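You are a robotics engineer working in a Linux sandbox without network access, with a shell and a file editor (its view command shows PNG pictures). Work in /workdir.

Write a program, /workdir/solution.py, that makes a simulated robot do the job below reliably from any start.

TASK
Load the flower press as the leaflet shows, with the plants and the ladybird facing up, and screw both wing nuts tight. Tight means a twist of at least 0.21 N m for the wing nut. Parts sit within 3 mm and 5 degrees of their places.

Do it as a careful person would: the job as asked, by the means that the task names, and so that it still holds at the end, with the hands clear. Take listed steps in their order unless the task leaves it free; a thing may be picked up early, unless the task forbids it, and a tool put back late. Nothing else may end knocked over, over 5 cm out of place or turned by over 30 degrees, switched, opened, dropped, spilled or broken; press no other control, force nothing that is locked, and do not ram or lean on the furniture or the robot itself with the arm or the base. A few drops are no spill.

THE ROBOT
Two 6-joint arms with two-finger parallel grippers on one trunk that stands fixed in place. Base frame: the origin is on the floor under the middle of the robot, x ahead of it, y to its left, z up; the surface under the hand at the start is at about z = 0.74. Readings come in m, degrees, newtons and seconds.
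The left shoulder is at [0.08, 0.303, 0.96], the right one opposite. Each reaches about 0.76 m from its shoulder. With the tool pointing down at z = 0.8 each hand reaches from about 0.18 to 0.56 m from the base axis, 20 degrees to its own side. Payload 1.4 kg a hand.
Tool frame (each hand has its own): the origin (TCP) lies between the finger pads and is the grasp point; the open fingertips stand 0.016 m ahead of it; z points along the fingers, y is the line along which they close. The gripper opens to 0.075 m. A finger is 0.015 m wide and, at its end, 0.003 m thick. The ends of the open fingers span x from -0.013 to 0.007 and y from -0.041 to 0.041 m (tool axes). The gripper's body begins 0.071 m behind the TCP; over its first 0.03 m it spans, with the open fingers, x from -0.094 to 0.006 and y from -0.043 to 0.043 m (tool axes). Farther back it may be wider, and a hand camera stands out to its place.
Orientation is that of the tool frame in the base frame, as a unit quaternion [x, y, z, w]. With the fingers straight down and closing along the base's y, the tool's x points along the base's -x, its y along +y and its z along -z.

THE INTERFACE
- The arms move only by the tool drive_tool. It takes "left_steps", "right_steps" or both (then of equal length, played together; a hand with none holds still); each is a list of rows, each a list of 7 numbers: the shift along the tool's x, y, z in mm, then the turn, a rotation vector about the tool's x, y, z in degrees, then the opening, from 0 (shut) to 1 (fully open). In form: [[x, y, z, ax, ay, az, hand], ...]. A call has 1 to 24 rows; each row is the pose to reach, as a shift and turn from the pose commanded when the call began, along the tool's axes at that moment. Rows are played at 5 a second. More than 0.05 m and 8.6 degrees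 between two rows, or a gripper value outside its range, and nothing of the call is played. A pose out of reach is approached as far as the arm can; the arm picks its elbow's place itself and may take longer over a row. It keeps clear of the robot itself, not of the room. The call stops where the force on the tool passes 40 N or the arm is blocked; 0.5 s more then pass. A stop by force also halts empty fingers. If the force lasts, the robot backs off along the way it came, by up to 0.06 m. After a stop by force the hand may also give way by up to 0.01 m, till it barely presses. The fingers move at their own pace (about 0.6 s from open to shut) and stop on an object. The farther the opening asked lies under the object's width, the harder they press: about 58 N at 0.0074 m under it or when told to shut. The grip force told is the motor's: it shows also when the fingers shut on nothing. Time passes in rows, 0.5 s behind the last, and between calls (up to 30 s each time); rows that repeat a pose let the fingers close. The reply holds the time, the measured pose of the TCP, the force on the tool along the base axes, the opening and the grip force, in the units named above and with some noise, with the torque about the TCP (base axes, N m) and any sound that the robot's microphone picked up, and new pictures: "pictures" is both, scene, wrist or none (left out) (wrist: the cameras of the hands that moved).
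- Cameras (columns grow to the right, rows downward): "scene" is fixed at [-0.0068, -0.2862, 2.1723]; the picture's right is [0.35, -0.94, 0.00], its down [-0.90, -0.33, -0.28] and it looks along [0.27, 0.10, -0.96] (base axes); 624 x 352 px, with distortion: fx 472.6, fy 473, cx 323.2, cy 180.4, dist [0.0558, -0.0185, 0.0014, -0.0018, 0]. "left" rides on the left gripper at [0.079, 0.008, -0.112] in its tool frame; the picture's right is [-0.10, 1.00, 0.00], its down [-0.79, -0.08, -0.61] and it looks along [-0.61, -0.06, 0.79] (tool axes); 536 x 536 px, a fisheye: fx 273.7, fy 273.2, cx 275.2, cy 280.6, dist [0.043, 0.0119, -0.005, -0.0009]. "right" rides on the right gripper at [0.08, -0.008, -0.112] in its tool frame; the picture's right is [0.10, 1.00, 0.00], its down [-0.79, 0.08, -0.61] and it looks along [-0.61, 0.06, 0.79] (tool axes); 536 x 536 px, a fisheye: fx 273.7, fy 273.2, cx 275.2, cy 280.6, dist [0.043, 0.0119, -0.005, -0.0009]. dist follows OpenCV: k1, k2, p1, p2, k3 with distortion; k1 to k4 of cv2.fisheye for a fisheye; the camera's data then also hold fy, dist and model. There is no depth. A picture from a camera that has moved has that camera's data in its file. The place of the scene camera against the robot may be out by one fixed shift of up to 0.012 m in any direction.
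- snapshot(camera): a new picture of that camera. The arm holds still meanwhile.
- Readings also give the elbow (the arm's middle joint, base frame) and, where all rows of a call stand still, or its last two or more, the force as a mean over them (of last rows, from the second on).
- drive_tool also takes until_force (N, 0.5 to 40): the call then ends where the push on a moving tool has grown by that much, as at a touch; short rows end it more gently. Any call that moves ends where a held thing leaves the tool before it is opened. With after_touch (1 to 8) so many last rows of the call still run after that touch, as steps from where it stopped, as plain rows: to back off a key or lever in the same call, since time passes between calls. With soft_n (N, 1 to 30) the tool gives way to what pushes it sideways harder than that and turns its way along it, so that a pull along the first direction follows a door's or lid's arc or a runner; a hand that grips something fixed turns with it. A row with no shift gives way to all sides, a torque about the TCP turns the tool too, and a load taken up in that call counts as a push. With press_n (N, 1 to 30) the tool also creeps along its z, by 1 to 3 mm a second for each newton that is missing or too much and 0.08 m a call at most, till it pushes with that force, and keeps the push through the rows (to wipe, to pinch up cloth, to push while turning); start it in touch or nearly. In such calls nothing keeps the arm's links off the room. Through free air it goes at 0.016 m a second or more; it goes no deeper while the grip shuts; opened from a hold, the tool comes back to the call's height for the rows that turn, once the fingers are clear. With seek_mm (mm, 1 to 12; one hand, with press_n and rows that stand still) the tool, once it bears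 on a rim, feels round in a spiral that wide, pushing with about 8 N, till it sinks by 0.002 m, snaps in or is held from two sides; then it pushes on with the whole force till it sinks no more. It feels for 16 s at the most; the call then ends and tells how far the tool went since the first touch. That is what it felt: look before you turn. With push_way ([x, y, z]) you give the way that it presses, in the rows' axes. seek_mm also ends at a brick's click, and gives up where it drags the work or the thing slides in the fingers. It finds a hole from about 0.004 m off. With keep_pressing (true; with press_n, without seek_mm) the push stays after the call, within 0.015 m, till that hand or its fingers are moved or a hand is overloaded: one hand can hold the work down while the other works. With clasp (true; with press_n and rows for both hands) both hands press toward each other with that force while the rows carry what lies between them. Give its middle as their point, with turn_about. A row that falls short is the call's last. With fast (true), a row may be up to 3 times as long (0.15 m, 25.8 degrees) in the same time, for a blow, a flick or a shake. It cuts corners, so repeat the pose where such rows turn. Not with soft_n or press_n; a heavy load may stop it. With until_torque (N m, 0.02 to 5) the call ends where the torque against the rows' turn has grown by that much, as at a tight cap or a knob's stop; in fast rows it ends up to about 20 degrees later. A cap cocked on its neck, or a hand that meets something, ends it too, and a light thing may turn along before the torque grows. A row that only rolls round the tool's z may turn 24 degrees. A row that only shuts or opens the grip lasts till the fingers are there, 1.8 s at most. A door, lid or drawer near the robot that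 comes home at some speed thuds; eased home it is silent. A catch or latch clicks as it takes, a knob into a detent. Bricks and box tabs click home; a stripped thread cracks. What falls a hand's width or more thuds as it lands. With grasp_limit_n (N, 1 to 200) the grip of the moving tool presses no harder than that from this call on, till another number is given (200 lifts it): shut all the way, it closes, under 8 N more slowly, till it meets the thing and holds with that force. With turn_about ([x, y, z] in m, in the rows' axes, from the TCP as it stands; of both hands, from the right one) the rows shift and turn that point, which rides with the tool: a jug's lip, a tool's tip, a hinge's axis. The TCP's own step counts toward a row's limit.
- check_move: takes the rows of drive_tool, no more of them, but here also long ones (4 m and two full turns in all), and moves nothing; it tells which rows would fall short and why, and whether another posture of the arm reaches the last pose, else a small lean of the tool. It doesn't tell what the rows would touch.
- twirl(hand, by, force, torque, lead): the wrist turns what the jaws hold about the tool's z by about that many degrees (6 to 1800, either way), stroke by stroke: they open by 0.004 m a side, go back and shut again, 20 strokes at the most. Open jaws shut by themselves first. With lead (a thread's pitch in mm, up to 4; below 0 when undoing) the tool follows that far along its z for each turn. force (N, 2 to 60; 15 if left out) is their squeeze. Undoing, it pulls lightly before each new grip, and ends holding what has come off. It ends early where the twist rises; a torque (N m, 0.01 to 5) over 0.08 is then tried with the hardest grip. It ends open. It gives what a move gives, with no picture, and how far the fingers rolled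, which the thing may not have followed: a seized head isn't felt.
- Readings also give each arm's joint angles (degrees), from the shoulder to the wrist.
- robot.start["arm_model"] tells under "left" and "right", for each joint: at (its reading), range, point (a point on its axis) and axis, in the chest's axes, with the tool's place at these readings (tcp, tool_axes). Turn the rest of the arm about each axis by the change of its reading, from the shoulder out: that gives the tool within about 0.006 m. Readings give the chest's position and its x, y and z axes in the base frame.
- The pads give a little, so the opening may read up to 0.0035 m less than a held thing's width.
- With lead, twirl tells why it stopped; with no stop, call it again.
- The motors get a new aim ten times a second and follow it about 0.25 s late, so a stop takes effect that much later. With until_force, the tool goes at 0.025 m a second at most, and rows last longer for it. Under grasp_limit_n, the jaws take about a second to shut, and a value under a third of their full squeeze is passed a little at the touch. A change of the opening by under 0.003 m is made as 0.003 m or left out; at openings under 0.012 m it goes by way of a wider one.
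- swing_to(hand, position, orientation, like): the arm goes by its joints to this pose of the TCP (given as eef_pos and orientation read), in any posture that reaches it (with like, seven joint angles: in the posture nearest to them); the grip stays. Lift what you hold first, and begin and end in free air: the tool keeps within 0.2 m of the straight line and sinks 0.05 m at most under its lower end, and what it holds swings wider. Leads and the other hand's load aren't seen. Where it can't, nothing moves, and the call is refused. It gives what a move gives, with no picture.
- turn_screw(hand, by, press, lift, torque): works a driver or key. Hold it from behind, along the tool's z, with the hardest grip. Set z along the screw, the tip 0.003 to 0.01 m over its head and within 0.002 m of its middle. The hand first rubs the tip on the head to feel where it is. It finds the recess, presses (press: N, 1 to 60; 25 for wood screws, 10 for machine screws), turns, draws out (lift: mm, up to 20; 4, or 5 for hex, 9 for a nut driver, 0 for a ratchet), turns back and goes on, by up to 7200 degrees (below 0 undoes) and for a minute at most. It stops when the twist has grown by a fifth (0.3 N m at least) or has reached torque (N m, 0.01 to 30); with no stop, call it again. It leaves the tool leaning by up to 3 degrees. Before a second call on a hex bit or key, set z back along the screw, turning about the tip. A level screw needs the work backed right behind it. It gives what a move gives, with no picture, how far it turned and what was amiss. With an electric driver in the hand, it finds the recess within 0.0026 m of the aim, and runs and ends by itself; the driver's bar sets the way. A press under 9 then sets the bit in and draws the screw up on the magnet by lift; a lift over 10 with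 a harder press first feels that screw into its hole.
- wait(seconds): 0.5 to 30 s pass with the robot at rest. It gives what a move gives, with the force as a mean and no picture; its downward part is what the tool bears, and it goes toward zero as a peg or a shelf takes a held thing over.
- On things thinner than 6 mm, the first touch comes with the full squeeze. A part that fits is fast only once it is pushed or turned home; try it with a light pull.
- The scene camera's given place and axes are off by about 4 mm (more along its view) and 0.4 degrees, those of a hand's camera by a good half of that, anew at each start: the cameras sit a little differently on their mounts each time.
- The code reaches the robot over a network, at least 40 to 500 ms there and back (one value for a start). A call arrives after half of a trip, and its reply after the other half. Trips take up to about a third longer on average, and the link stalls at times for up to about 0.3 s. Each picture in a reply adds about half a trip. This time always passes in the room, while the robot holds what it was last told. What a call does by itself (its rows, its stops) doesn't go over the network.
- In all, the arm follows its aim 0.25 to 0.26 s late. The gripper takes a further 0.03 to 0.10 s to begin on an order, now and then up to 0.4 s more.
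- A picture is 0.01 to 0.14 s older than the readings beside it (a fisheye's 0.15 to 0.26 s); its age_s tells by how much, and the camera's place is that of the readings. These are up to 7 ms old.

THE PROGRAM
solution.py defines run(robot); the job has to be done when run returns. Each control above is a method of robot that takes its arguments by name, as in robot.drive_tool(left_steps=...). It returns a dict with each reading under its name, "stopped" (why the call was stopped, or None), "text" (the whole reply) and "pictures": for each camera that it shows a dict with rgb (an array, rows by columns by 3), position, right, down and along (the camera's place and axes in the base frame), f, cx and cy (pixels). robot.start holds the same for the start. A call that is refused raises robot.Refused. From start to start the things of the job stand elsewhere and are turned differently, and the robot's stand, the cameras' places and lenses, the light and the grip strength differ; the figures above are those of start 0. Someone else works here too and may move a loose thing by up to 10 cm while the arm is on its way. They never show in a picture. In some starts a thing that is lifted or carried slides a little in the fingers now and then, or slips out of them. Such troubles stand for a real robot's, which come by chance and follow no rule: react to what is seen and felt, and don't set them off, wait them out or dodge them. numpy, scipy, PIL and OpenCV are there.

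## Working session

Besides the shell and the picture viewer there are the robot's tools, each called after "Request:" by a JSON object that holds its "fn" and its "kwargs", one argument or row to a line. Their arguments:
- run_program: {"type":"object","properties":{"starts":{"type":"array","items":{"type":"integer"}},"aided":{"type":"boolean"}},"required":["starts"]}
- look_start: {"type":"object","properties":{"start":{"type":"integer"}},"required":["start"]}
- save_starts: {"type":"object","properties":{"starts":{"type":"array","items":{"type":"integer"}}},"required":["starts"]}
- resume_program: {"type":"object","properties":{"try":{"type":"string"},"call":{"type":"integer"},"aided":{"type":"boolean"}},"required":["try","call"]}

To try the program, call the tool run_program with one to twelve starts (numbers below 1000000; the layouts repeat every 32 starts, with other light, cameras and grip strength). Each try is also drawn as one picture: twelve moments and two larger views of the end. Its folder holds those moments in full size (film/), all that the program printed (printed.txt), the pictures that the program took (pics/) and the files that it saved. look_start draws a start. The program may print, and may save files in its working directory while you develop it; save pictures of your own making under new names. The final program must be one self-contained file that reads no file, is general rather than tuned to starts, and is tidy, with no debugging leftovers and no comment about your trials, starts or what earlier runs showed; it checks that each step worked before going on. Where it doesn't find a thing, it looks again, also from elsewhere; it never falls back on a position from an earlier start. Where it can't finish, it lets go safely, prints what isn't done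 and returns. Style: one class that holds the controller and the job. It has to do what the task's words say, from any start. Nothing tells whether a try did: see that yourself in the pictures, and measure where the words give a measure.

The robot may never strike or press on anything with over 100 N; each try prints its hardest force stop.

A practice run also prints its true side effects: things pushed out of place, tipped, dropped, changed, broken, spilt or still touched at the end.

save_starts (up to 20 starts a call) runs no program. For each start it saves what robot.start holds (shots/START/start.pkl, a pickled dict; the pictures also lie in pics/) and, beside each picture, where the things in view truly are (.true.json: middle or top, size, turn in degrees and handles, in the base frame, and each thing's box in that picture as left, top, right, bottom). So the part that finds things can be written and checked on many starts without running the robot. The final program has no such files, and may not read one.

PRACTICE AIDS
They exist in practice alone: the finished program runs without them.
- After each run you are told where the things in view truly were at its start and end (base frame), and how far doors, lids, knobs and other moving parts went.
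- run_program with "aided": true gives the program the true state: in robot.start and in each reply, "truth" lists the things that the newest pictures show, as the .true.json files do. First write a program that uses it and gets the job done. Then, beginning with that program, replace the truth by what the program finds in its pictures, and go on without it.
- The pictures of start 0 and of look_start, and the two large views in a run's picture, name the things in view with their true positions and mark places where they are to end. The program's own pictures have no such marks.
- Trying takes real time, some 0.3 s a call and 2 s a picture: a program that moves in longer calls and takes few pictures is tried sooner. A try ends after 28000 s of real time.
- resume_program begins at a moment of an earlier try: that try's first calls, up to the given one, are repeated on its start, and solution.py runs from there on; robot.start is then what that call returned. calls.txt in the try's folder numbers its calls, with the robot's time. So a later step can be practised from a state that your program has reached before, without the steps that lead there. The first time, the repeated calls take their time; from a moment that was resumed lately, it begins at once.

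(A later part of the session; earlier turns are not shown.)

```bash
cd /workdir && cat src/c_control.py
```

```text
# What the pictures calibrate: per joint an offset, a sag per N m, a play and a slowly changing rest;
# the camera's mount; the arm's height; then x, y and heading of each slab that lies still.
OFFSET, SAG, PLAY, DRIFT, MOUNT = (slice(6 * k, 6 * k + 6) for k in range(5))
HEIGHT, FIRST_SLAB, SLAB_SLOTS = 30, 31, 10
DRIFT_SIGMA = 0.1
USUAL_TORQUES = gravity_torques(np.array([0.0, 45, 85, 50, 90, 0]))
# How far a joint lands from its aim when it is made to take a small step.
STEP_SCATTER = np.array([0.07, 0.3, 0.25, 0.18, 0.3, 0.2])


class FlowerPress:
    """The right arm's controller and the job that it does."""

    def __init__(self, robot):
        self.robot = robot
        self.reply = robot.start
        self.joints = read_joints(robot.start)
        self.command = forward(self.joints)
        self.grip = 1.0
        self.slack = np.zeros(6)
        # How far each joint stays behind its command, going down and going up.
        self.lag = np.array([[-0.35, -1.5, -0.8, -0.45, -0.7, -0.45], [0.35, 1.0, 0.7, 0.55, 0.7, 0.6]])
        picture = robot.start["pictures"]["right"]
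        axes = Rotation.from_matrix(np.array([picture["right"], picture["down"], picture["along"]]).T)
        self.told_mount = inverse(self.command) @ pose(axes.as_matrix(), picture["position"])
        sigma = np.r_[1, 2.5, 2.5, 3.5, 2, 3.5, 0, 0.15, 0.15, 0.5, 1, 0, 0.1, 0.04, 0.04, 0.06, 0.1, 0.1,
                      [DRIFT_SIGMA] * 6, [0.005] * 3, [0.0015] * 3, 0.002, [0] * 3 * SLAB_SLOTS]
        self.covariance = np.diag(sigma ** 2)
        self.state = np.zeros(len(sigma))
        self.state[SAG] = 0, 0.15, 0.1, 0.3, 0.3, 0
        self.state[PLAY] = -0.1, -0.03, -0.03, -0.03, -0.08, -0.04
        self.grey = np.array([-0.02, -0.02])
        self.view = None
        self.slabs = []
        self.base = None
        self.stack = []
        self.held = None
        self.nuts = []
        self.rests = []
        self.footprints = []
        self.turned = None
        self.facing = 0

    # ------------------------------------------------------------ where the hand truly is

    def joint_error(self, q, state):
        return (state[OFFSET] + state[SAG] * (gravity_torques(q) - USUAL_TORQUES)
                + state[PLAY] * self.slack + state[DRIFT])

    def tool(self, q=None, state=None):
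        q = self.joints if q is None else q
        state = self.state if state is None else state
        return shift(z=state[HEIGHT]) @ forward(q + self.joint_error(q, state))

    def mount(self, state=None):
        return self.told_mount @ twist((self.state if state is None else state)[MOUNT])

    def camera(self, state=None):
        return self.tool(state=state) @ self.mount(state)

    def joints_for(self, T):
        """The readings at which the tool is truly at T, or None."""
        true = backward(shift(z=-self.state[HEIGHT]) @ T)
        if true is None:
            return None
        return true - self.joint_error(true - self.joint_error(true, self.state), self.state)

    def margin(self, T):
        return joint_margin(self.joints_for(T))

    # ------------------------------------------------------------ moving

    def take_reply(self, reply):
        before = self.joints
        self.reply, self.joints = reply, read_joints(reply)
        moved = self.joints - before
        self.slack = np.clip(self.slack + np.where(abs(moved) > 0.06, moved, 0) / 0.15, -1, 1)
        kept = np.exp(-np.linalg.norm(moved) / 40 - 0.02)
        self.state[DRIFT] *= kept
        self.covariance[DRIFT] *= kept
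        self.covariance[:, DRIFT] *= kept
        self.covariance[DRIFT, DRIFT] += np.eye(6) * DRIFT_SIGMA ** 2 * (1 - kept ** 2)

    def play(self, commands, grip=None, picture=False, **options):
        """Plays commanded tool poses as rows; tells whether they all ran."""
        grips = np.broadcast_to(self.grip if grip is None else grip, len(commands))
        self.grip = float(grips[-1])
        for first in range(0, len(commands), 24):
            part = commands[first:first + 24]
            steps = [untwist(inverse(self.command) @ T) for T in part]
            rows = [[*map(float, 1000 * step[3:]), *map(float, np.degrees(step[:3])), float(opening)]
                    for step, opening in zip(steps, grips[first:])]
            wanted = picture and first + 24 >= len(commands)
            self.take_reply(self.robot.drive_tool(right_steps=rows, pictures="wrist" if wanted else "none", **options))
            self.command = part[-1]
            if self.reply["stopped"]:
                self.command = forward(self.joints)
                return False
        return True

    def path(self, start, end, step):
        """Joint waypoints: a straight line over short ways, else a swing at evenly changing height."""
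        a, b = forward(start)[:3, 3], forward(end)[:3, 3]
        distance = np.linalg.norm(b - a)
        count = int(np.ceil(max(distance / step, abs(end - start).max() / min(5.0, 400 * step), 1)))
        waypoints = []
        for share in np.arange(1, count) / count:
            q = start + share * (end - start)
            T = forward(q)
            axes = slice(0, 3) if distance < 0.15 else slice(2, 3)
            T[axes, 3] = (a + share * (b - a))[axes]
            straight = backward(T)
            waypoints.append(straight if joint_margin(straight) > 0 and abs(straight - q).max() < 30 else q)
        return waypoints + [end]

    def pressing(self, q, force):
        """How far the commands must lie beyond joint angles q for the fingertips to press down with a force."""
        slope = jacobian(lambda q: transform(forward(q), [-0.005, 0, FINGERTIP])[2:], q, 1e-3)[1][0]
        return -force * np.degrees(slope) / STIFFNESS

    def follow(self, waypoints, rest=3, learn=True, press=0.0, **options):
        """Drives through joint waypoints, each joint's command leading it by what friction and pressing take."""
        steps = np.diff([self.joints, *waypoints], axis=0)
        lean, commands, last = np.zeros(6), [], self.command
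        for q, step, force in zip(waypoints, steps, np.broadcast_to(press, len(steps))):
            lean = np.clip(lean + step / 0.08, -1, 1)
            aim = q + self.lag.mean(0) + lean * (self.lag[1] - self.lag[0]) / 2 + (force and self.pressing(q, force))
            aim = np.clip(aim, JOINT_LOW - [0, 0, 4, 0, 0, 0], JOINT_HIGH)
            gap = untwist(inverse(last) @ forward(aim))
            parts = int(max(np.linalg.norm(gap[3:]) / 0.045, np.degrees(np.linalg.norm(gap[:3])) / 8)) + 1
            commands += [last @ twist(gap * k / parts) for k in range(1, parts + 1)]
            last = commands[-1]
        done = self.play(commands + [last] * rest, **options)
        if done and learn and rest >= 3 and not np.any(press):
            for j in np.flatnonzero((abs(lean) == 1) & (abs(steps[-3:].sum(0)) > 0.4)):
                way = int(lean[j] > 0)
                self.lag[way, j] += 0.25 * np.clip(aim[j] - self.joints[j] - self.lag[way, j], -0.8, 0.8)
        return done

    def move(self, *targets, step=0.025, **options):
        """Moves the tool through true poses, step metres a row."""
        waypoints = [self.joints]
        for T in targets:
            q = self.joints_for(T)
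            if joint_margin(q) < 0:
                raise RuntimeError("a place is out of the hand's reach")
            waypoints += self.path(waypoints[-1], q, step)
        return self.follow(waypoints[1:], **options)

    def best_step(self, misfit):
        """The step of the fewest joints that removes a misfit of the tool's pose, and that misfit's size.

        Joints stick and then jump, so each one that moves brings an error of its own.
        """
        error, J = jacobian(lambda q: misfit(self.tool(q)), self.joints, 1e-3)
        best, cost = np.zeros(6), np.inf
        for chosen in itertools.product((False, True), repeat=6):
            A = J * chosen
            step = -np.linalg.solve(A.T @ A + 0.02 * np.eye(6), A.T @ error)
            expected = ((error + A @ step) ** 2).sum() + ((A * STEP_SCATTER) ** 2).sum() * 0.3 + 0.02 * step @ step
            if any(chosen) and expected < cost and joint_margin(self.joints + step) > 0:
                best, cost = step, expected
        return best, np.linalg.norm(error)

    def settle(self, misfit, tries=8):
        """Nudges the joints until misfit, a vector in units of its tolerances, is under 1."""
        urge = np.zeros(6)
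        for _ in range(tries):
            step, size = self.best_step(misfit)
            if size < 1:
                return True
            before = self.joints
            urge = np.where(urge * step > 0, urge, 0)
            self.follow([self.joints + step + urge], learn=False)
            stuck = (step != 0) & (abs(self.joints - before) < 0.3 * abs(step))
            urge = np.where(stuck, urge + 0.2 * np.sign(step), 0)
        return np.linalg.norm(misfit(self.tool())) < 1

    def reach(self, T, across=0.0015, height=0.002, turn=2.0, tries=6, **options):
        """Moves to a true pose and works off what the friction leaves."""
        def misfit(tool):
            error = untwist(inverse(T) @ tool)
            return np.r_[np.degrees(error[:3]) / turn, (tool[:3, 3] - T[:3, 3]) / [across, across, height]]

        self.move(T, **options)
        return self.settle(misfit, tries)

    def lower_onto(self, T, across=0.0015):
        """Lines up just over T and comes down to it, or as far as the table lets the hand, without pressing."""
        self.reach(shift(z=0.005) @ T, across, 0.002, 3, step=0.005)
        for _ in range(3):
            before = self.tool()[2, 3]
            self.move(T, step=0.002, learn=False)
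            if self.tool()[2, 3] < T[2, 3] + 0.0007:
                return
            if self.tool()[2, 3] > before - 0.0003:
                break
        self.follow([self.joints], rest=1)

    def set_grip(self, opening, force=None, rows=4):
        options = {} if force is None else {"grasp_limit_n": force}
        self.play([self.command] * rows, grip=min(1.0, opening / FULL_OPENING), **options)
        return self.reply["right_width"]

    # ------------------------------------------------------------ finding slabs

    def slab_pose(self, slab, state=None):
        x, y, angle = (self.state if state is None else state)[slab.slot:slab.slot + 3]
        return pose(rot("z", angle) @ slab.lean, (x, y, slab.height))

    def place_slab(self, slab, T, sigma=0.01, turn=6.0):
        """Takes a slab to lie at about T, forgetting what was known of it."""
        if not any(other is slab for other in self.slabs):
            used = [other.slot for other in self.slabs]
            slab.slot = next(k for k in range(FIRST_SLAB, len(self.state), 3) if k not in used)
            self.slabs.append(slab)
        slab.height, slab.lean = T[2, 3], rot("z", -heading(T)) @ T[:3, :3]
        own = slice(slab.slot, slab.slot + 3)
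        self.state[own] = T[0, 3], T[1, 3], heading(T)
        self.covariance[own] = 0
        self.covariance[:, own] = 0
        self.covariance[own, own] = np.diag([sigma, sigma, turn]) ** 2

    def forget(self, slab):
        self.slabs = [other for other in self.slabs if other is not slab]

    def expect(self, slab):
        """A slab's expected pose in the camera's frame and that pose's derivative by the state."""
        T = inverse(self.camera()) @ self.slab_pose(slab)
        columns = [*range(FIRST_SLAB), *range(slab.slot, slab.slot + 3)]
        _, J = jacobian(lambda state: untwist(inverse(self.camera(state) @ T) @ self.slab_pose(slab, state)),
                        self.state, 1e-5, columns)
        return T, J

    def compare(self, slab, fit):
        """How unlikely a fitted pose is for a slab, with the Kalman gain and what it applies to."""
        expected, J = self.expect(slab)
        floor = pose_doubt([0.4, 0.4, 0.05], [1.5e-4, 1.5e-4, 3e-4])
        weight = np.linalg.solve(2 * np.eye(6) + fit.information @ floor, fit.information)
        weight = np.linalg.solve(np.eye(6) + weight @ J @ self.covariance @ J.T, weight)
        error = untwist(inverse(expected) @ fit.pose)
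        return error @ weight @ error, self.covariance @ J.T @ weight, error, J

    def absorb(self, slab, fit):
        """Learns from a fit. A sheet that doesn't lie flat only takes the pose found."""
        if not slab.flat:
            self.place_slab(slab, self.view.camera @ fit.pose, 0.003, 2.0)
            return True
        fit.surprise, gain, error, J = self.compare(slab, fit)
        if fit.surprise > 40:
            return False
        self.state += gain @ error
        self.covariance -= gain @ J @ self.covariance
        self.covariance = (self.covariance + self.covariance.T) / 2
        self.view.camera = self.camera()
        return True

    def fit_slab(self, kind, T, doubt, reaches, below=0.0):
        """Fits a slab near the pose T in the camera's frame; None where too little of it shows."""
        view, top = self.view, THICKNESS[kind]
        face = face_colour(view, T, top)
        if face is None:
            return None
        colour = face[0] if np.linalg.norm(face[0] - COLOUR[kind]) < COLOUR_SPREAD else np.array(COLOUR[kind])

        def model(eye, fine):
            edges = slab_outline(eye, -below, top, fine, view.focal[0])
            if fine and kind == "base":
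                edges += bolt_outline(eye, -HOLE_X, top) + bolt_outline(eye, HOLE_X, top)
            elif fine and not below:
                edges += hole_outlines(top)
            elif below and kind == "ladybird" and self.facing:
                edges = [np.c_[edge[:, :9], np.maximum(edge[:, 9], 1)] for edge in edges] + leaf_outlines(top, self.facing)
            return edges

        fit = fit_edges(view, T, doubt, model, colour_likeness(view, colour), reaches)
        face = face_colour(view, fit.pose, top)
        if face is None or fit.seen.sum() < 36:
            return None
        inner = fit.seen & (abs(fit.edges[:, 0]) < LENGTH / 2 - 0.005) & (abs(fit.edges[:, 1]) < 0.01)
        fit.inner_score = fit.good[inner].sum() / max(inner.sum(), 14)
        fit.pattern = face[1]
        fit.valid = fit.score > 0.7 and np.linalg.norm(face[0] - COLOUR[kind]) < COLOUR_SPREAD
        return fit

    def measure(self, slab, loosely=False):
        """Fits a slab in the newest picture, starting from where it is expected."""
        T, J = self.expect(slab)
        distance = np.linalg.norm(T[:3, 3])
        if distance > 0.45:
            return None
        doubt = J @ self.covariance @ J.T
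        if loosely or not slab.flat:
            doubt += pose_doubt([4, 2, 1], [0.002, 0.002, 0.005])
        pixels = 3 * np.sqrt(doubt[3, 3] + doubt[4, 4] + doubt[2, 2] * 0.007) * self.view.focal[0] / distance
        reaches = [reach for reach in (12, 8, 5) if reach < 2 * pixels] + [3]
        doubt = 4 * doubt + pose_doubt(1.0, 0.001)
        if slab.kind == "base" and self.stack:
            return self.fit_stack(T, doubt, reaches)
        return self.fit_slab(slab.kind, T, doubt, reaches)

    def stack_height(self):
        return STACK_FOOT + sum(THICKNESS[kind] for kind in self.stack)

    def fit_stack(self, T, doubt, reaches):
        """Fits the loaded press: its top sheet first, then the bolts, on which that sheet has some play."""
        top = self.stack_height()
        lift = shift(z=top - THICKNESS[self.stack[-1]])
        sheet = self.fit_slab(self.stack[-1], T @ lift, doubt, reaches, top - THICKNESS[self.stack[-1]])
        if sheet is None:
            return None
        lever = np.eye(6)
        lever[3, 1], lever[4, 0] = lift[2, 3], -lift[2, 3]
        play = pose_doubt([0.01, 0.01, 0.4], [0.0006, 0.0006, 0.0001])
        information = lever.T @ np.linalg.solve(np.eye(6) + sheet.information @ play, sheet.information) @ lever

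        def model(eye, fine):
            return bolt_outline(eye, -HOLE_X, top) + bolt_outline(eye, HOLE_X, top)

        fit = fit_edges(self.view, sheet.pose @ inverse(lift), np.linalg.inv(information + np.linalg.inv(doubt)),
                        model, None, ())
        fit.information = fit.information + information
        fit.inner_score = fit.good.sum() / max(fit.seen.sum(), 14)
        fit.score, fit.pattern, fit.valid, fit.sheet = sheet.score, sheet.pattern, sheet.valid, sheet
        return fit

    def track(self, slab):
        """Whether the newest picture shows a slab where it is expected; None if that is out of view."""
        fit = slab.fit = self.measure(slab)
        if fit is not None and fit.valid and self.absorb(slab, fit):
            slab.misses = 0
            return True
        slab.misses += fit is not None
        return None if fit is None else False

    def wanted(self, kind):
        """How many slabs of a kind should be lying about."""
        if kind == "base":
            return 1
        return LEAFLET[len(self.stack):].count(kind) - (self.held is not None and self.held.kind == kind)

    def discover(self):
        """Looks in the newest picture for the slabs that aren't known or weren't where they should be."""
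        missing = [kind for kind in COLOUR
                   if sum(slab.kind == kind and not slab.misses for slab in self.slabs) < self.wanted(kind)]
        shown = {kind: self.stack[-1] if kind == "base" and self.stack else kind for kind in missing}
        for target in [None] * bool(missing) + sorted(set(shown.values())):
            for T, colour in slab_candidates(self.view, COLOUR.get(target)):
                kinds = [kind for kind in missing if np.linalg.norm(colour - COLOUR[shown[kind]]) < COLOUR_SPREAD
                         and sum(slab.kind == kind and not slab.misses for slab in self.slabs) < self.wanted(kind)]
                taken = any(slab.seen and np.linalg.norm(self.slab_pose(slab)[:2, 3] - T[:2, 3]) < 0.015
                            for slab in self.slabs)
                if kinds and not taken:
                    self.identify(T, kinds, shown)

    def identify(self, T, kinds, shown):
        """Tells by pattern and by holes or bolts which slab lies at T, and starts tracking it."""
        slab = SimpleNamespace(kind=None, flat=True, seen=True, misses=0)
        options = []
        for kind in kinds:
            slab.kind = kind
            self.place_slab(slab, shift(z=0 if kind == "base" else REST_HEIGHT) @ T, 0.004, 3.0)
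            fit = self.measure(slab, loosely=kind != "base")
            if fit is None or not fit.valid or fit.score < 0.8 or fit.inner_score < 0.6:
                continue
            if shown[kind] in ("daisy", "fern") or (shown[kind] == "ladybird") == (fit.pattern > 0.05):
                options.append((fit.score + fit.inner_score + 0.2 * (kind == "base" and bool(self.stack)), kind, fit))
        if not options:
            self.forget(slab)
            return
        _, slab.kind, slab.fit = max(options, key=lambda option: option[0])
        found = self.view.camera @ slab.fit.pose
        if slab.kind == "base" and self.base is not None and found[:2, 0] @ self.base.along < 0:
            self.forget(slab)
            self.identify(T @ pose(rot("z", 180)), ["base"], shown)
            return
        surprises = {}
        for height in (0,) if slab.kind == "base" else (REST_HEIGHT, 0):
            self.place_slab(slab, pose(rot("z", heading(found)), (*found[:2, 3], TABLE + height)), 0.03)
            surprises[height] = self.compare(slab, slab.fit)[0] + 3 * (height == 0 and slab.kind != "base")
        height = min(surprises, key=surprises.get)
        self.place_slab(slab, pose(rot("z", heading(found)), (*found[:2, 3], TABLE + height)), 0.03)
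        slab.flat = surprises[height] < 30
        others = [other for other in self.slabs if other is not slab and other.kind == slab.kind]
        twin = any(other.seen and np.linalg.norm(self.slab_pose(other)[:2, 3] - found[:2, 3]) < 0.015 for other in others)
        if twin or not slab.flat and (slab.kind == "base" or not -0.004 < found[2, 3] - TABLE < 0.05 or tilt(found) > 40):
            self.forget(slab)
            return
        self.absorb(slab, slab.fit)
        if len(others) >= self.wanted(slab.kind):
            self.forget(max(others, key=lambda other: other.misses))
        if slab.kind == "base":
            self.base, slab.along = slab, found[:2, 0]

    def look(self, search=False):
        """Takes a picture, once the arm is at rest, and measures all that it shows."""
        self.play([self.command] * 2, picture=True)
        self.study(search)

    def study(self, search):
        self.view = view = make_view(self.reply["pictures"]["right"], self.mount(), self.reply["right_width"])
        view.camera = self.camera()
        view.grey = self.grey
        mark_brass(view)
        if self.held is not None:
            self.measure_held_nut() if self.held.kind == "nut" else self.measure_held_sheet()
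        view.grey = self.grey = table_grey(view, self.grey)
        for slab in sorted(self.slabs, key=lambda slab: np.linalg.norm(self.slab_pose(slab)[:3, 3] - view.camera[:3, 3])):
            slab.seen = self.track(slab)
        if search:
            self.discover()
            self.spot_nuts()

    def measure_held_sheet(self):
        """Measures how the sheet in the hand lies before the camera, and hides what it covers."""
        sheet = self.held
        fit = self.fit_slab(sheet.kind, sheet.in_camera, pose_doubt(4.0, 0.005), (12, 8, 5, 3))
        sheet.fit = fit
        sheet.seen = fit is not None and fit.valid
        if sheet.seen:
            sheet.in_camera = fit.pose
        corners = [(x * LENGTH / 2, y * WIDTH / 2, z) for x in (-1, 1) for y in (-1, 1) for z in (0, THICKNESS[sheet.kind])]
        hide(self.view, transform(sheet.in_camera, corners), 3)
```

```bash
cd /workdir && cat src/d_survey.py src/e_sheets.py
```

```text
    def watch_pose(self, point, distance, turn=0.0, lean=0.0):
        """A reachable tool pose from which a point shows well clear of the fingers, or None."""
        sight = transform(self.mount(), distance * rot("x", 22)[:, 2])
        for extra, swing in itertools.product((0, 10, 20, 30, 40), (0, 30, -30)):
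            R = rot("z", bearing(point) + turn + swing) @ rot("y", -lean - extra) @ DOWN
            T = pose(R, np.asarray(point) - R @ sight)
            if self.margin(T) > 6 and T[2, 3] > TABLE + 0.08:
                return T
        return None

    def park_left_hand(self):
        if self.reply["left_eef_pos"][1] < 0.3:
            self.take_reply(self.robot.swing_to(hand="left", position=[0.3, 0.36, 0.98], orientation=[0, 1, 0, 0]))

    def watch(self, x, y, distance=0.3, turn=0.0, lean=0.0):
        T = self.watch_pose((x, y, TABLE), distance, turn, lean)
        if T is not None:
            self.travel(T)
            self.look(search=True)

    def search(self, found, near=None):
        """Looks near a place from several sides, then all over the table, until found() gives something."""
        views = [] if near is None else [(*near, 0.24, 0, 0), (*near, 0.28, 60, 0), (*near, 0.28, -60, 0)]
        closer = [(x, y, 0.24, turn, 0) for x, turn in ((0.3, 0), (0.45, 40), (0.6, -20)) for y in (-0.55, -0.3, -0.05)]
        for view in (*views, *SURVEY, *closer):
            if found():
                break
            self.watch(*view)
        return found()

    def find_slabs(self, kind, near=None):
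        slabs = self.search(lambda: [slab for slab in self.slabs if slab.kind == kind and slab.misses < 2], near)
        if not slabs:
            raise RuntimeError("the %s can't be found" % NAMES[kind])
        return slabs

    # ------------------------------------------------------------ keeping clear

    def obstacles(self, spare=None):
        """Boxes round all that stands on the table, but for one thing."""
        boxes = []
        for slab in self.slabs:
            T = self.slab_pose(slab)
            if slab is self.base:
                boxes.append((T, LENGTH / 2, WIDTH / 2, TABLE + self.stack_height()))
                boxes += [(T @ shift(x), 0.005, 0.005, TABLE + BOLT_TOP) for x in (-HOLE_X, HOLE_X)]
            elif slab is not spare:
                boxes.append((T, LENGTH / 2, WIDTH / 2, slab.height + THICKNESS[slab.kind]))
        for T in self.rests:
            boxes += [(T @ shift(x), 0.005, 0.045, TABLE + REST_HEIGHT) for x in (-0.048, 0.048)]
            boxes.append((T, 0.048, 0.045, TABLE + 0.004))
        for nut in self.nuts:
            if nut is not spare:
                middle = transform(nut.pose, NUT_MIDDLE)
                boxes.append((pose(rot("z", heading(nut.pose)), (*middle[:2], 0)), WING_SPAN / 2, 0.01, middle[2] + 0.009))
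        return boxes

    @staticmethod
    def clearance(T, opening, boxes):
        """How much room the hand has left, after an allowance that grows away from the fingertips."""
        local = hand_points(opening)
        points = transform(T, local)
        room = points[:, 2] - TABLE
        for box in boxes:
            if np.linalg.norm(box[0][:2, 3] - T[:2, 3]) < 0.28:
                room = np.minimum(room, box_distance(box, points))
        return (room - 0.0005 - 0.06 * (FINGERTIP - local[:, 2])).min()

    def raised(self, T, height):
        """T lifted by height and, where the arm can't reach that, drawn toward the robot as well."""
        inward = ARM_FOOT - T[:3, 3]
        inward = inward * [1, 1, 0] / np.hypot(*inward[:2])
        for share in np.arange(0, 2, 0.125):
            lifted = shift(*(height * (share * inward + [0, 0, 1]))) @ T
            if self.margin(lifted) > 1:
                break
        return lifted

    def travel(self, T, height=0.075, **options):
        """Goes to T with the TCP at least so high over the table on the way."""
        here = self.tool()
        stops = [self.raised(P, TABLE + height - P[2, 3]) for P in (here, T) if P[2, 3] < TABLE + height - 0.005]
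        return self.move(*[P for P in stops if self.margin(P) > 0], T, rest=4, **options)

    # ------------------------------------------------------------ sheets

    @staticmethod
    def sheet_grips(depth, rolls):
        """Tool poses in a sheet's frame that pinch its long edges, the plainest first, each with a cost."""
        grips = []
        for flip, along, pitch, roll in itertools.product((0, 180), (0, -0.015, 0.015, -0.03, 0.03),
                                                          (0, -10, 10, -20, 20, -30), rolls):
            R = rot("z", flip) @ rot("x", roll) @ rot("y", pitch) @ DOWN
            tips = np.array([(x, y, FINGERTIP) for x in (0.001, -0.008) for y in (-0.027, 0.027)]) @ R.T
            position = np.array([along, 0, -depth - abs(roll) * 0.0005]) - [*tips[:, :2].mean(0), tips[:, 2].min()]
            grips.append((abs(along) / 0.015 + abs(pitch) / 10 + abs(roll) / 2, pose(R, position)))
        return sorted(grips, key=lambda grip: grip[0])

    def over_press(self, in_sheet, turned, height, aside=0.0):
        """The tool pose that holds a sheet level over the press."""
        return self.slab_pose(self.base) @ pose(rot("z", turned), (0, aside, height)) @ in_sheet

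    def plan_sheet(self, sheet, T):
        """The best grip on a sheet at T that also serves at the press, and which way round it goes on."""
        boxes, best, lowest = self.obstacles(sheet), None, np.inf
        under = T[2, 3] - TABLE - abs(T[2, 1]) * WIDTH / 2
        rolls = (0, -4, 4, -8, 8) if under > 0.01 and sheet.kind != "ladybird" else (0,)
        for cost, grip in self.sheet_grips(min(0.005 if sheet.kind != "ladybird" else 0.002, under - 0.0002), rolls):
            if cost >= lowest:
                break
            pick = T @ grip
            margin = min(self.margin(pick), self.margin(shift(z=0.015) @ pick) + 2)
            if margin < 4 or self.clearance(shift(z=0.002) @ pick, SHEET_OPENING, boxes) < 0:
                continue
            for turned in (0, 180):
                placing = min(self.margin(self.over_press(grip, turned, z)) for z in (0.015, BOLT_TOP + 0.02))
                total = (cost + max(0, 12 - margin) / 4 + max(0, 15 - placing) / 3
                         + (8 if self.turned not in (None, turned) else 0))
                if placing > 4 and total < lowest:
                    best, lowest = SimpleNamespace(grip=grip, turned=turned, cost=total), total
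        return best

    def slide_way(self, sheet):
        """The shortest slide that brings a sheet where it can be pinched well and meets nothing on the way."""
        T = self.slab_pose(sheet)
        on_rest = sheet.flat and sheet.height > TABLE + 0.006
        level = pose(rot("z", heading(T)), (*T[:2, 3], sheet.height if on_rest else TABLE))
        outline = np.array([(x, y, 0.001) for x in np.linspace(-1, 1, 17) * LENGTH / 2 for y in (-0.027, 0, 0.027)])
        boxes = self.obstacles(sheet)

        def overlap(way):
            points = transform(shift(*way) @ level, outline)
            return sum((box_distance(box, points) < 0).sum() for box in boxes)

        ways = [length * rot("z", heading(T) + angle)[:, 0] for length in np.arange(0.02, 0.19, 0.01)
                for angle in ((90, -90) if on_rest else range(0, 360, 30))]
        free = [way for way in ways if not overlap(way)
                and max(overlap(share * way) for share in (0.25, 0.5, 0.75)) <= overlap(0 * way)]
        for way in free:
            plan = self.plan_sheet(sheet, shift(*way * (1 - 0.012 / np.linalg.norm(way))) @ level)
            if plan is not None and plan.cost < 7:
                return way
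        usable = [way for way in free if self.plan_sheet(sheet, shift(*way) @ level) is not None]
        return usable[-1] if usable else None

    def slide_sheet(self, sheet, way):
        """Slides a sheet along with the shut fingertips on its top."""
        T = self.slab_pose(sheet)
        inward = T[:3, 1] * np.sign((ARM_FOOT - T[:3, 3]) @ T[:3, 1])
        top = transform(T, [0, 0, THICKNESS[sheet.kind]])
        radial = np.degrees(np.arctan2(top[1] - ARM_FOOT[1], top[0] - ARM_FOOT[0]))
        boxes = self.obstacles(sheet)
        for nearer, lean, turn in itertools.product((0, 0.015), range(0, 65, 5), (0, 45, -45, 90, -90, 110, -110)):
            R = rot("z", radial) @ rot("y", -lean) @ rot("z", turn) @ DOWN
            tips = np.array([(x, y, FINGERTIP) for x in (0.001, -0.008) for y in (-0.003, 0.003)]) @ R.T
            touch = pose(R, top + nearer * inward - tips[tips[:, 2].argmin()])
            poses = [shift(z=0.02) @ touch, touch, shift(*way) @ touch]
            if (min(map(self.margin, poses)) > 5 and self.clearance(touch, 0, [(pose(None, top), 0.03, 0.03, top[2] - 0.002)]) > 0
                    and min(self.clearance(shift(z=0.003) @ P, 0, boxes) for P in poses) > 0):
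                break
        else:
            raise RuntimeError("the %s is out of reach" % NAMES[sheet.kind])
        self.travel(poses[0], grip=0.0)
        self.look()
        push = shift(z=-0.005)
        self.move(push @ poses[1], step=0.004, learn=False)
        self.move(push @ poses[2], step=0.004, learn=False)
        self.move(self.raised(poses[2], 0.04), step=0.01)
        self.forget(sheet)
        self.watch(*(T[:2, 3] + way[:2]), 0.22)

    def pick_sheet(self, sheet, plan):
        """Pinches a sheet by its long edges and lifts it; tells whether it is in the hand."""
        planned = self.slab_pose(sheet)
        self.travel(self.raised(planned @ plan.grip, 0.035), grip=SHEET_OPENING / FULL_OPENING)
        self.look()
        if not sheet.seen or self.margin(self.slab_pose(sheet) @ plan.grip) < 1:
            return False
        grasp = self.slab_pose(sheet) @ plan.grip
        self.reach(self.raised(grasp, 0.016), 0.003, 0.004, 3, step=0.008)
        self.reach(grasp, 0.002, 0.0015, 2, step=0.005)
        width = self.set_grip(0, SHEET_SQUEEZE, 7)
        if abs(width - WIDTH) > 0.004:
            self.set_grip(SHEET_OPENING)
            self.move(self.raised(grasp, 0.04), step=0.01)
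            return False
        sheet.in_camera = inverse(self.camera()) @ self.slab_pose(sheet)
        self.held = sheet
        self.forget(sheet)
        self.move(self.raised(self.tool(), 0.03), step=0.006, rest=0)
        return True

    def holds_sheet(self):
        return abs(self.reply["right_width"] - WIDTH) < 0.005 and self.held.seen

    def sight_press(self, sheet, turned):
        """Measures the press past the held sheet, from farther and farther off if it isn't where it was."""
        in_sheet = inverse(self.mount() @ sheet.in_camera)
        for aside, height in ((0.06, 0.018), (0.07, 0.06), (0.13, 0.11), (0.2, 0.16)):
            views = [self.raised(self.over_press(in_sheet, turned, BOLT_TOP + 0.018, side * aside), height - 0.018)
                     for side in (-1, 1)]
            views.sort(key=lambda T: np.linalg.norm(T[:3, 3] - self.tool()[:3, 3]) - min(self.margin(T), 10))
            for T in views:
                if self.margin(T) < 1:
                    continue
                base = self.base
                self.travel(T)
                self.look(search=True)
                if not self.holds_sheet():
                    return False
                if self.base.seen:
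                    return self.base is base or self.sight_press(sheet, turned)
        return False

    def thread_sheet(self, sheet, turned):
        """Lowers the held sheet over both bolts; tells whether they came through its holes."""
        holes = np.array([(-HOLE_X, 0, 0), (HOLE_X, 0, 0)])

        def target(height):
            return self.over_press(inverse(self.mount() @ sheet.in_camera), turned, height)

        def offsets(tool, height):
            held = self.mount() @ sheet.in_camera
            return transform(tool @ held, holes) - transform(target(height) @ held, holes)

        def misfit(height):
            return lambda tool: np.r_[((offsets(tool, height) - nudge) / [0.0009, 0.0009, 0.004]).ravel(),
                                      (tool @ self.mount() @ sheet.in_camera)[2, 1] / 0.05]

        for attempt in range(8):
            nudge = 0.0011 * (attempt > 1) * np.array([np.cos(2.4 * attempt), np.sin(2.4 * attempt), 0])
            if not self.sight_press(sheet, turned):
                return False
            self.move(target(BOLT_TOP + 0.014), shift(*nudge) @ target(BOLT_TOP + 0.005), step=0.006)
            self.look()
            if not self.holds_sheet():
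                return False
            self.settle(misfit(BOLT_TOP + 0.004))
            for depth in (-0.001, 0.002, 0.005, 0.008):
                self.move(shift(*nudge) @ target(BOLT_TOP - depth), step=0.001, learn=False)
                if depth < 0:
                    self.settle(misfit(BOLT_TOP - depth), 2)
                if offsets(self.tool(), BOLT_TOP)[:, 2].max() < -0.004:
                    below = -transform(inverse(self.mount() @ sheet.in_camera), hand_points(WIDTH))[:, 2].min()
                    self.move(target(self.stack_height() + below + 0.0005), step=0.003, learn=False)
                    return True
            self.move(target(BOLT_TOP + 0.015), step=0.004)
        return False

    def sits_on_press(self, kind):
        """Looks whether the press now has this sheet on top, flat and on both bolts."""
        self.stack.append(kind)
        self.place_slab(self.base, self.slab_pose(self.base), 0.003, 2.0)
        self.look()
        for turn in (0, 60):
            if self.base.seen and self.base.fit.inner_score > 0.5:
                return True
            self.watch(*self.slab_pose(self.base)[:2, 3], 0.2, turn)
        if self.base.seen:
            return True
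        self.stack.pop()
        return False

    def load_sheet(self, kind):
        near, failed_picks = None, 0
        for _ in range(14):
            sheet = min(self.find_slabs(kind, near), key=lambda slab: self.slab_pose(slab)[1, 3])
            near = self.slab_pose(sheet)[:2, 3]
            plan = self.plan_sheet(sheet, self.slab_pose(sheet))
            if plan is None or plan.cost > 8 or failed_picks > 1:
                way = self.slide_way(sheet)
                if way is not None:
                    self.slide_sheet(sheet, way)
                    failed_picks = 0
                    continue
                if plan is None:
                    raise RuntimeError("the %s can't be got at" % NAMES[kind])
            if not self.pick_sheet(sheet, plan):
                failed_picks += bool(sheet.seen)
                self.forget(sheet)
                continue
            threaded = self.thread_sheet(sheet, plan.turned)
            near = self.tool()[:2, 3]
            if not threaded and self.holds_sheet():
                raise RuntimeError("the %s doesn't go onto the bolts" % NAMES[kind])
            self.set_grip(0.063)
            self.held = None
            self.move(self.raised(self.tool(), 0.04), step=0.008, rest=4)
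            if np.linalg.norm(near - self.slab_pose(self.base)[:2, 3]) < 0.045 and self.sits_on_press(kind):
                self.turned = plan.turned if self.turned is None else self.turned
                return
        raise RuntimeError("the %s couldn't be loaded" % NAMES[kind])
```

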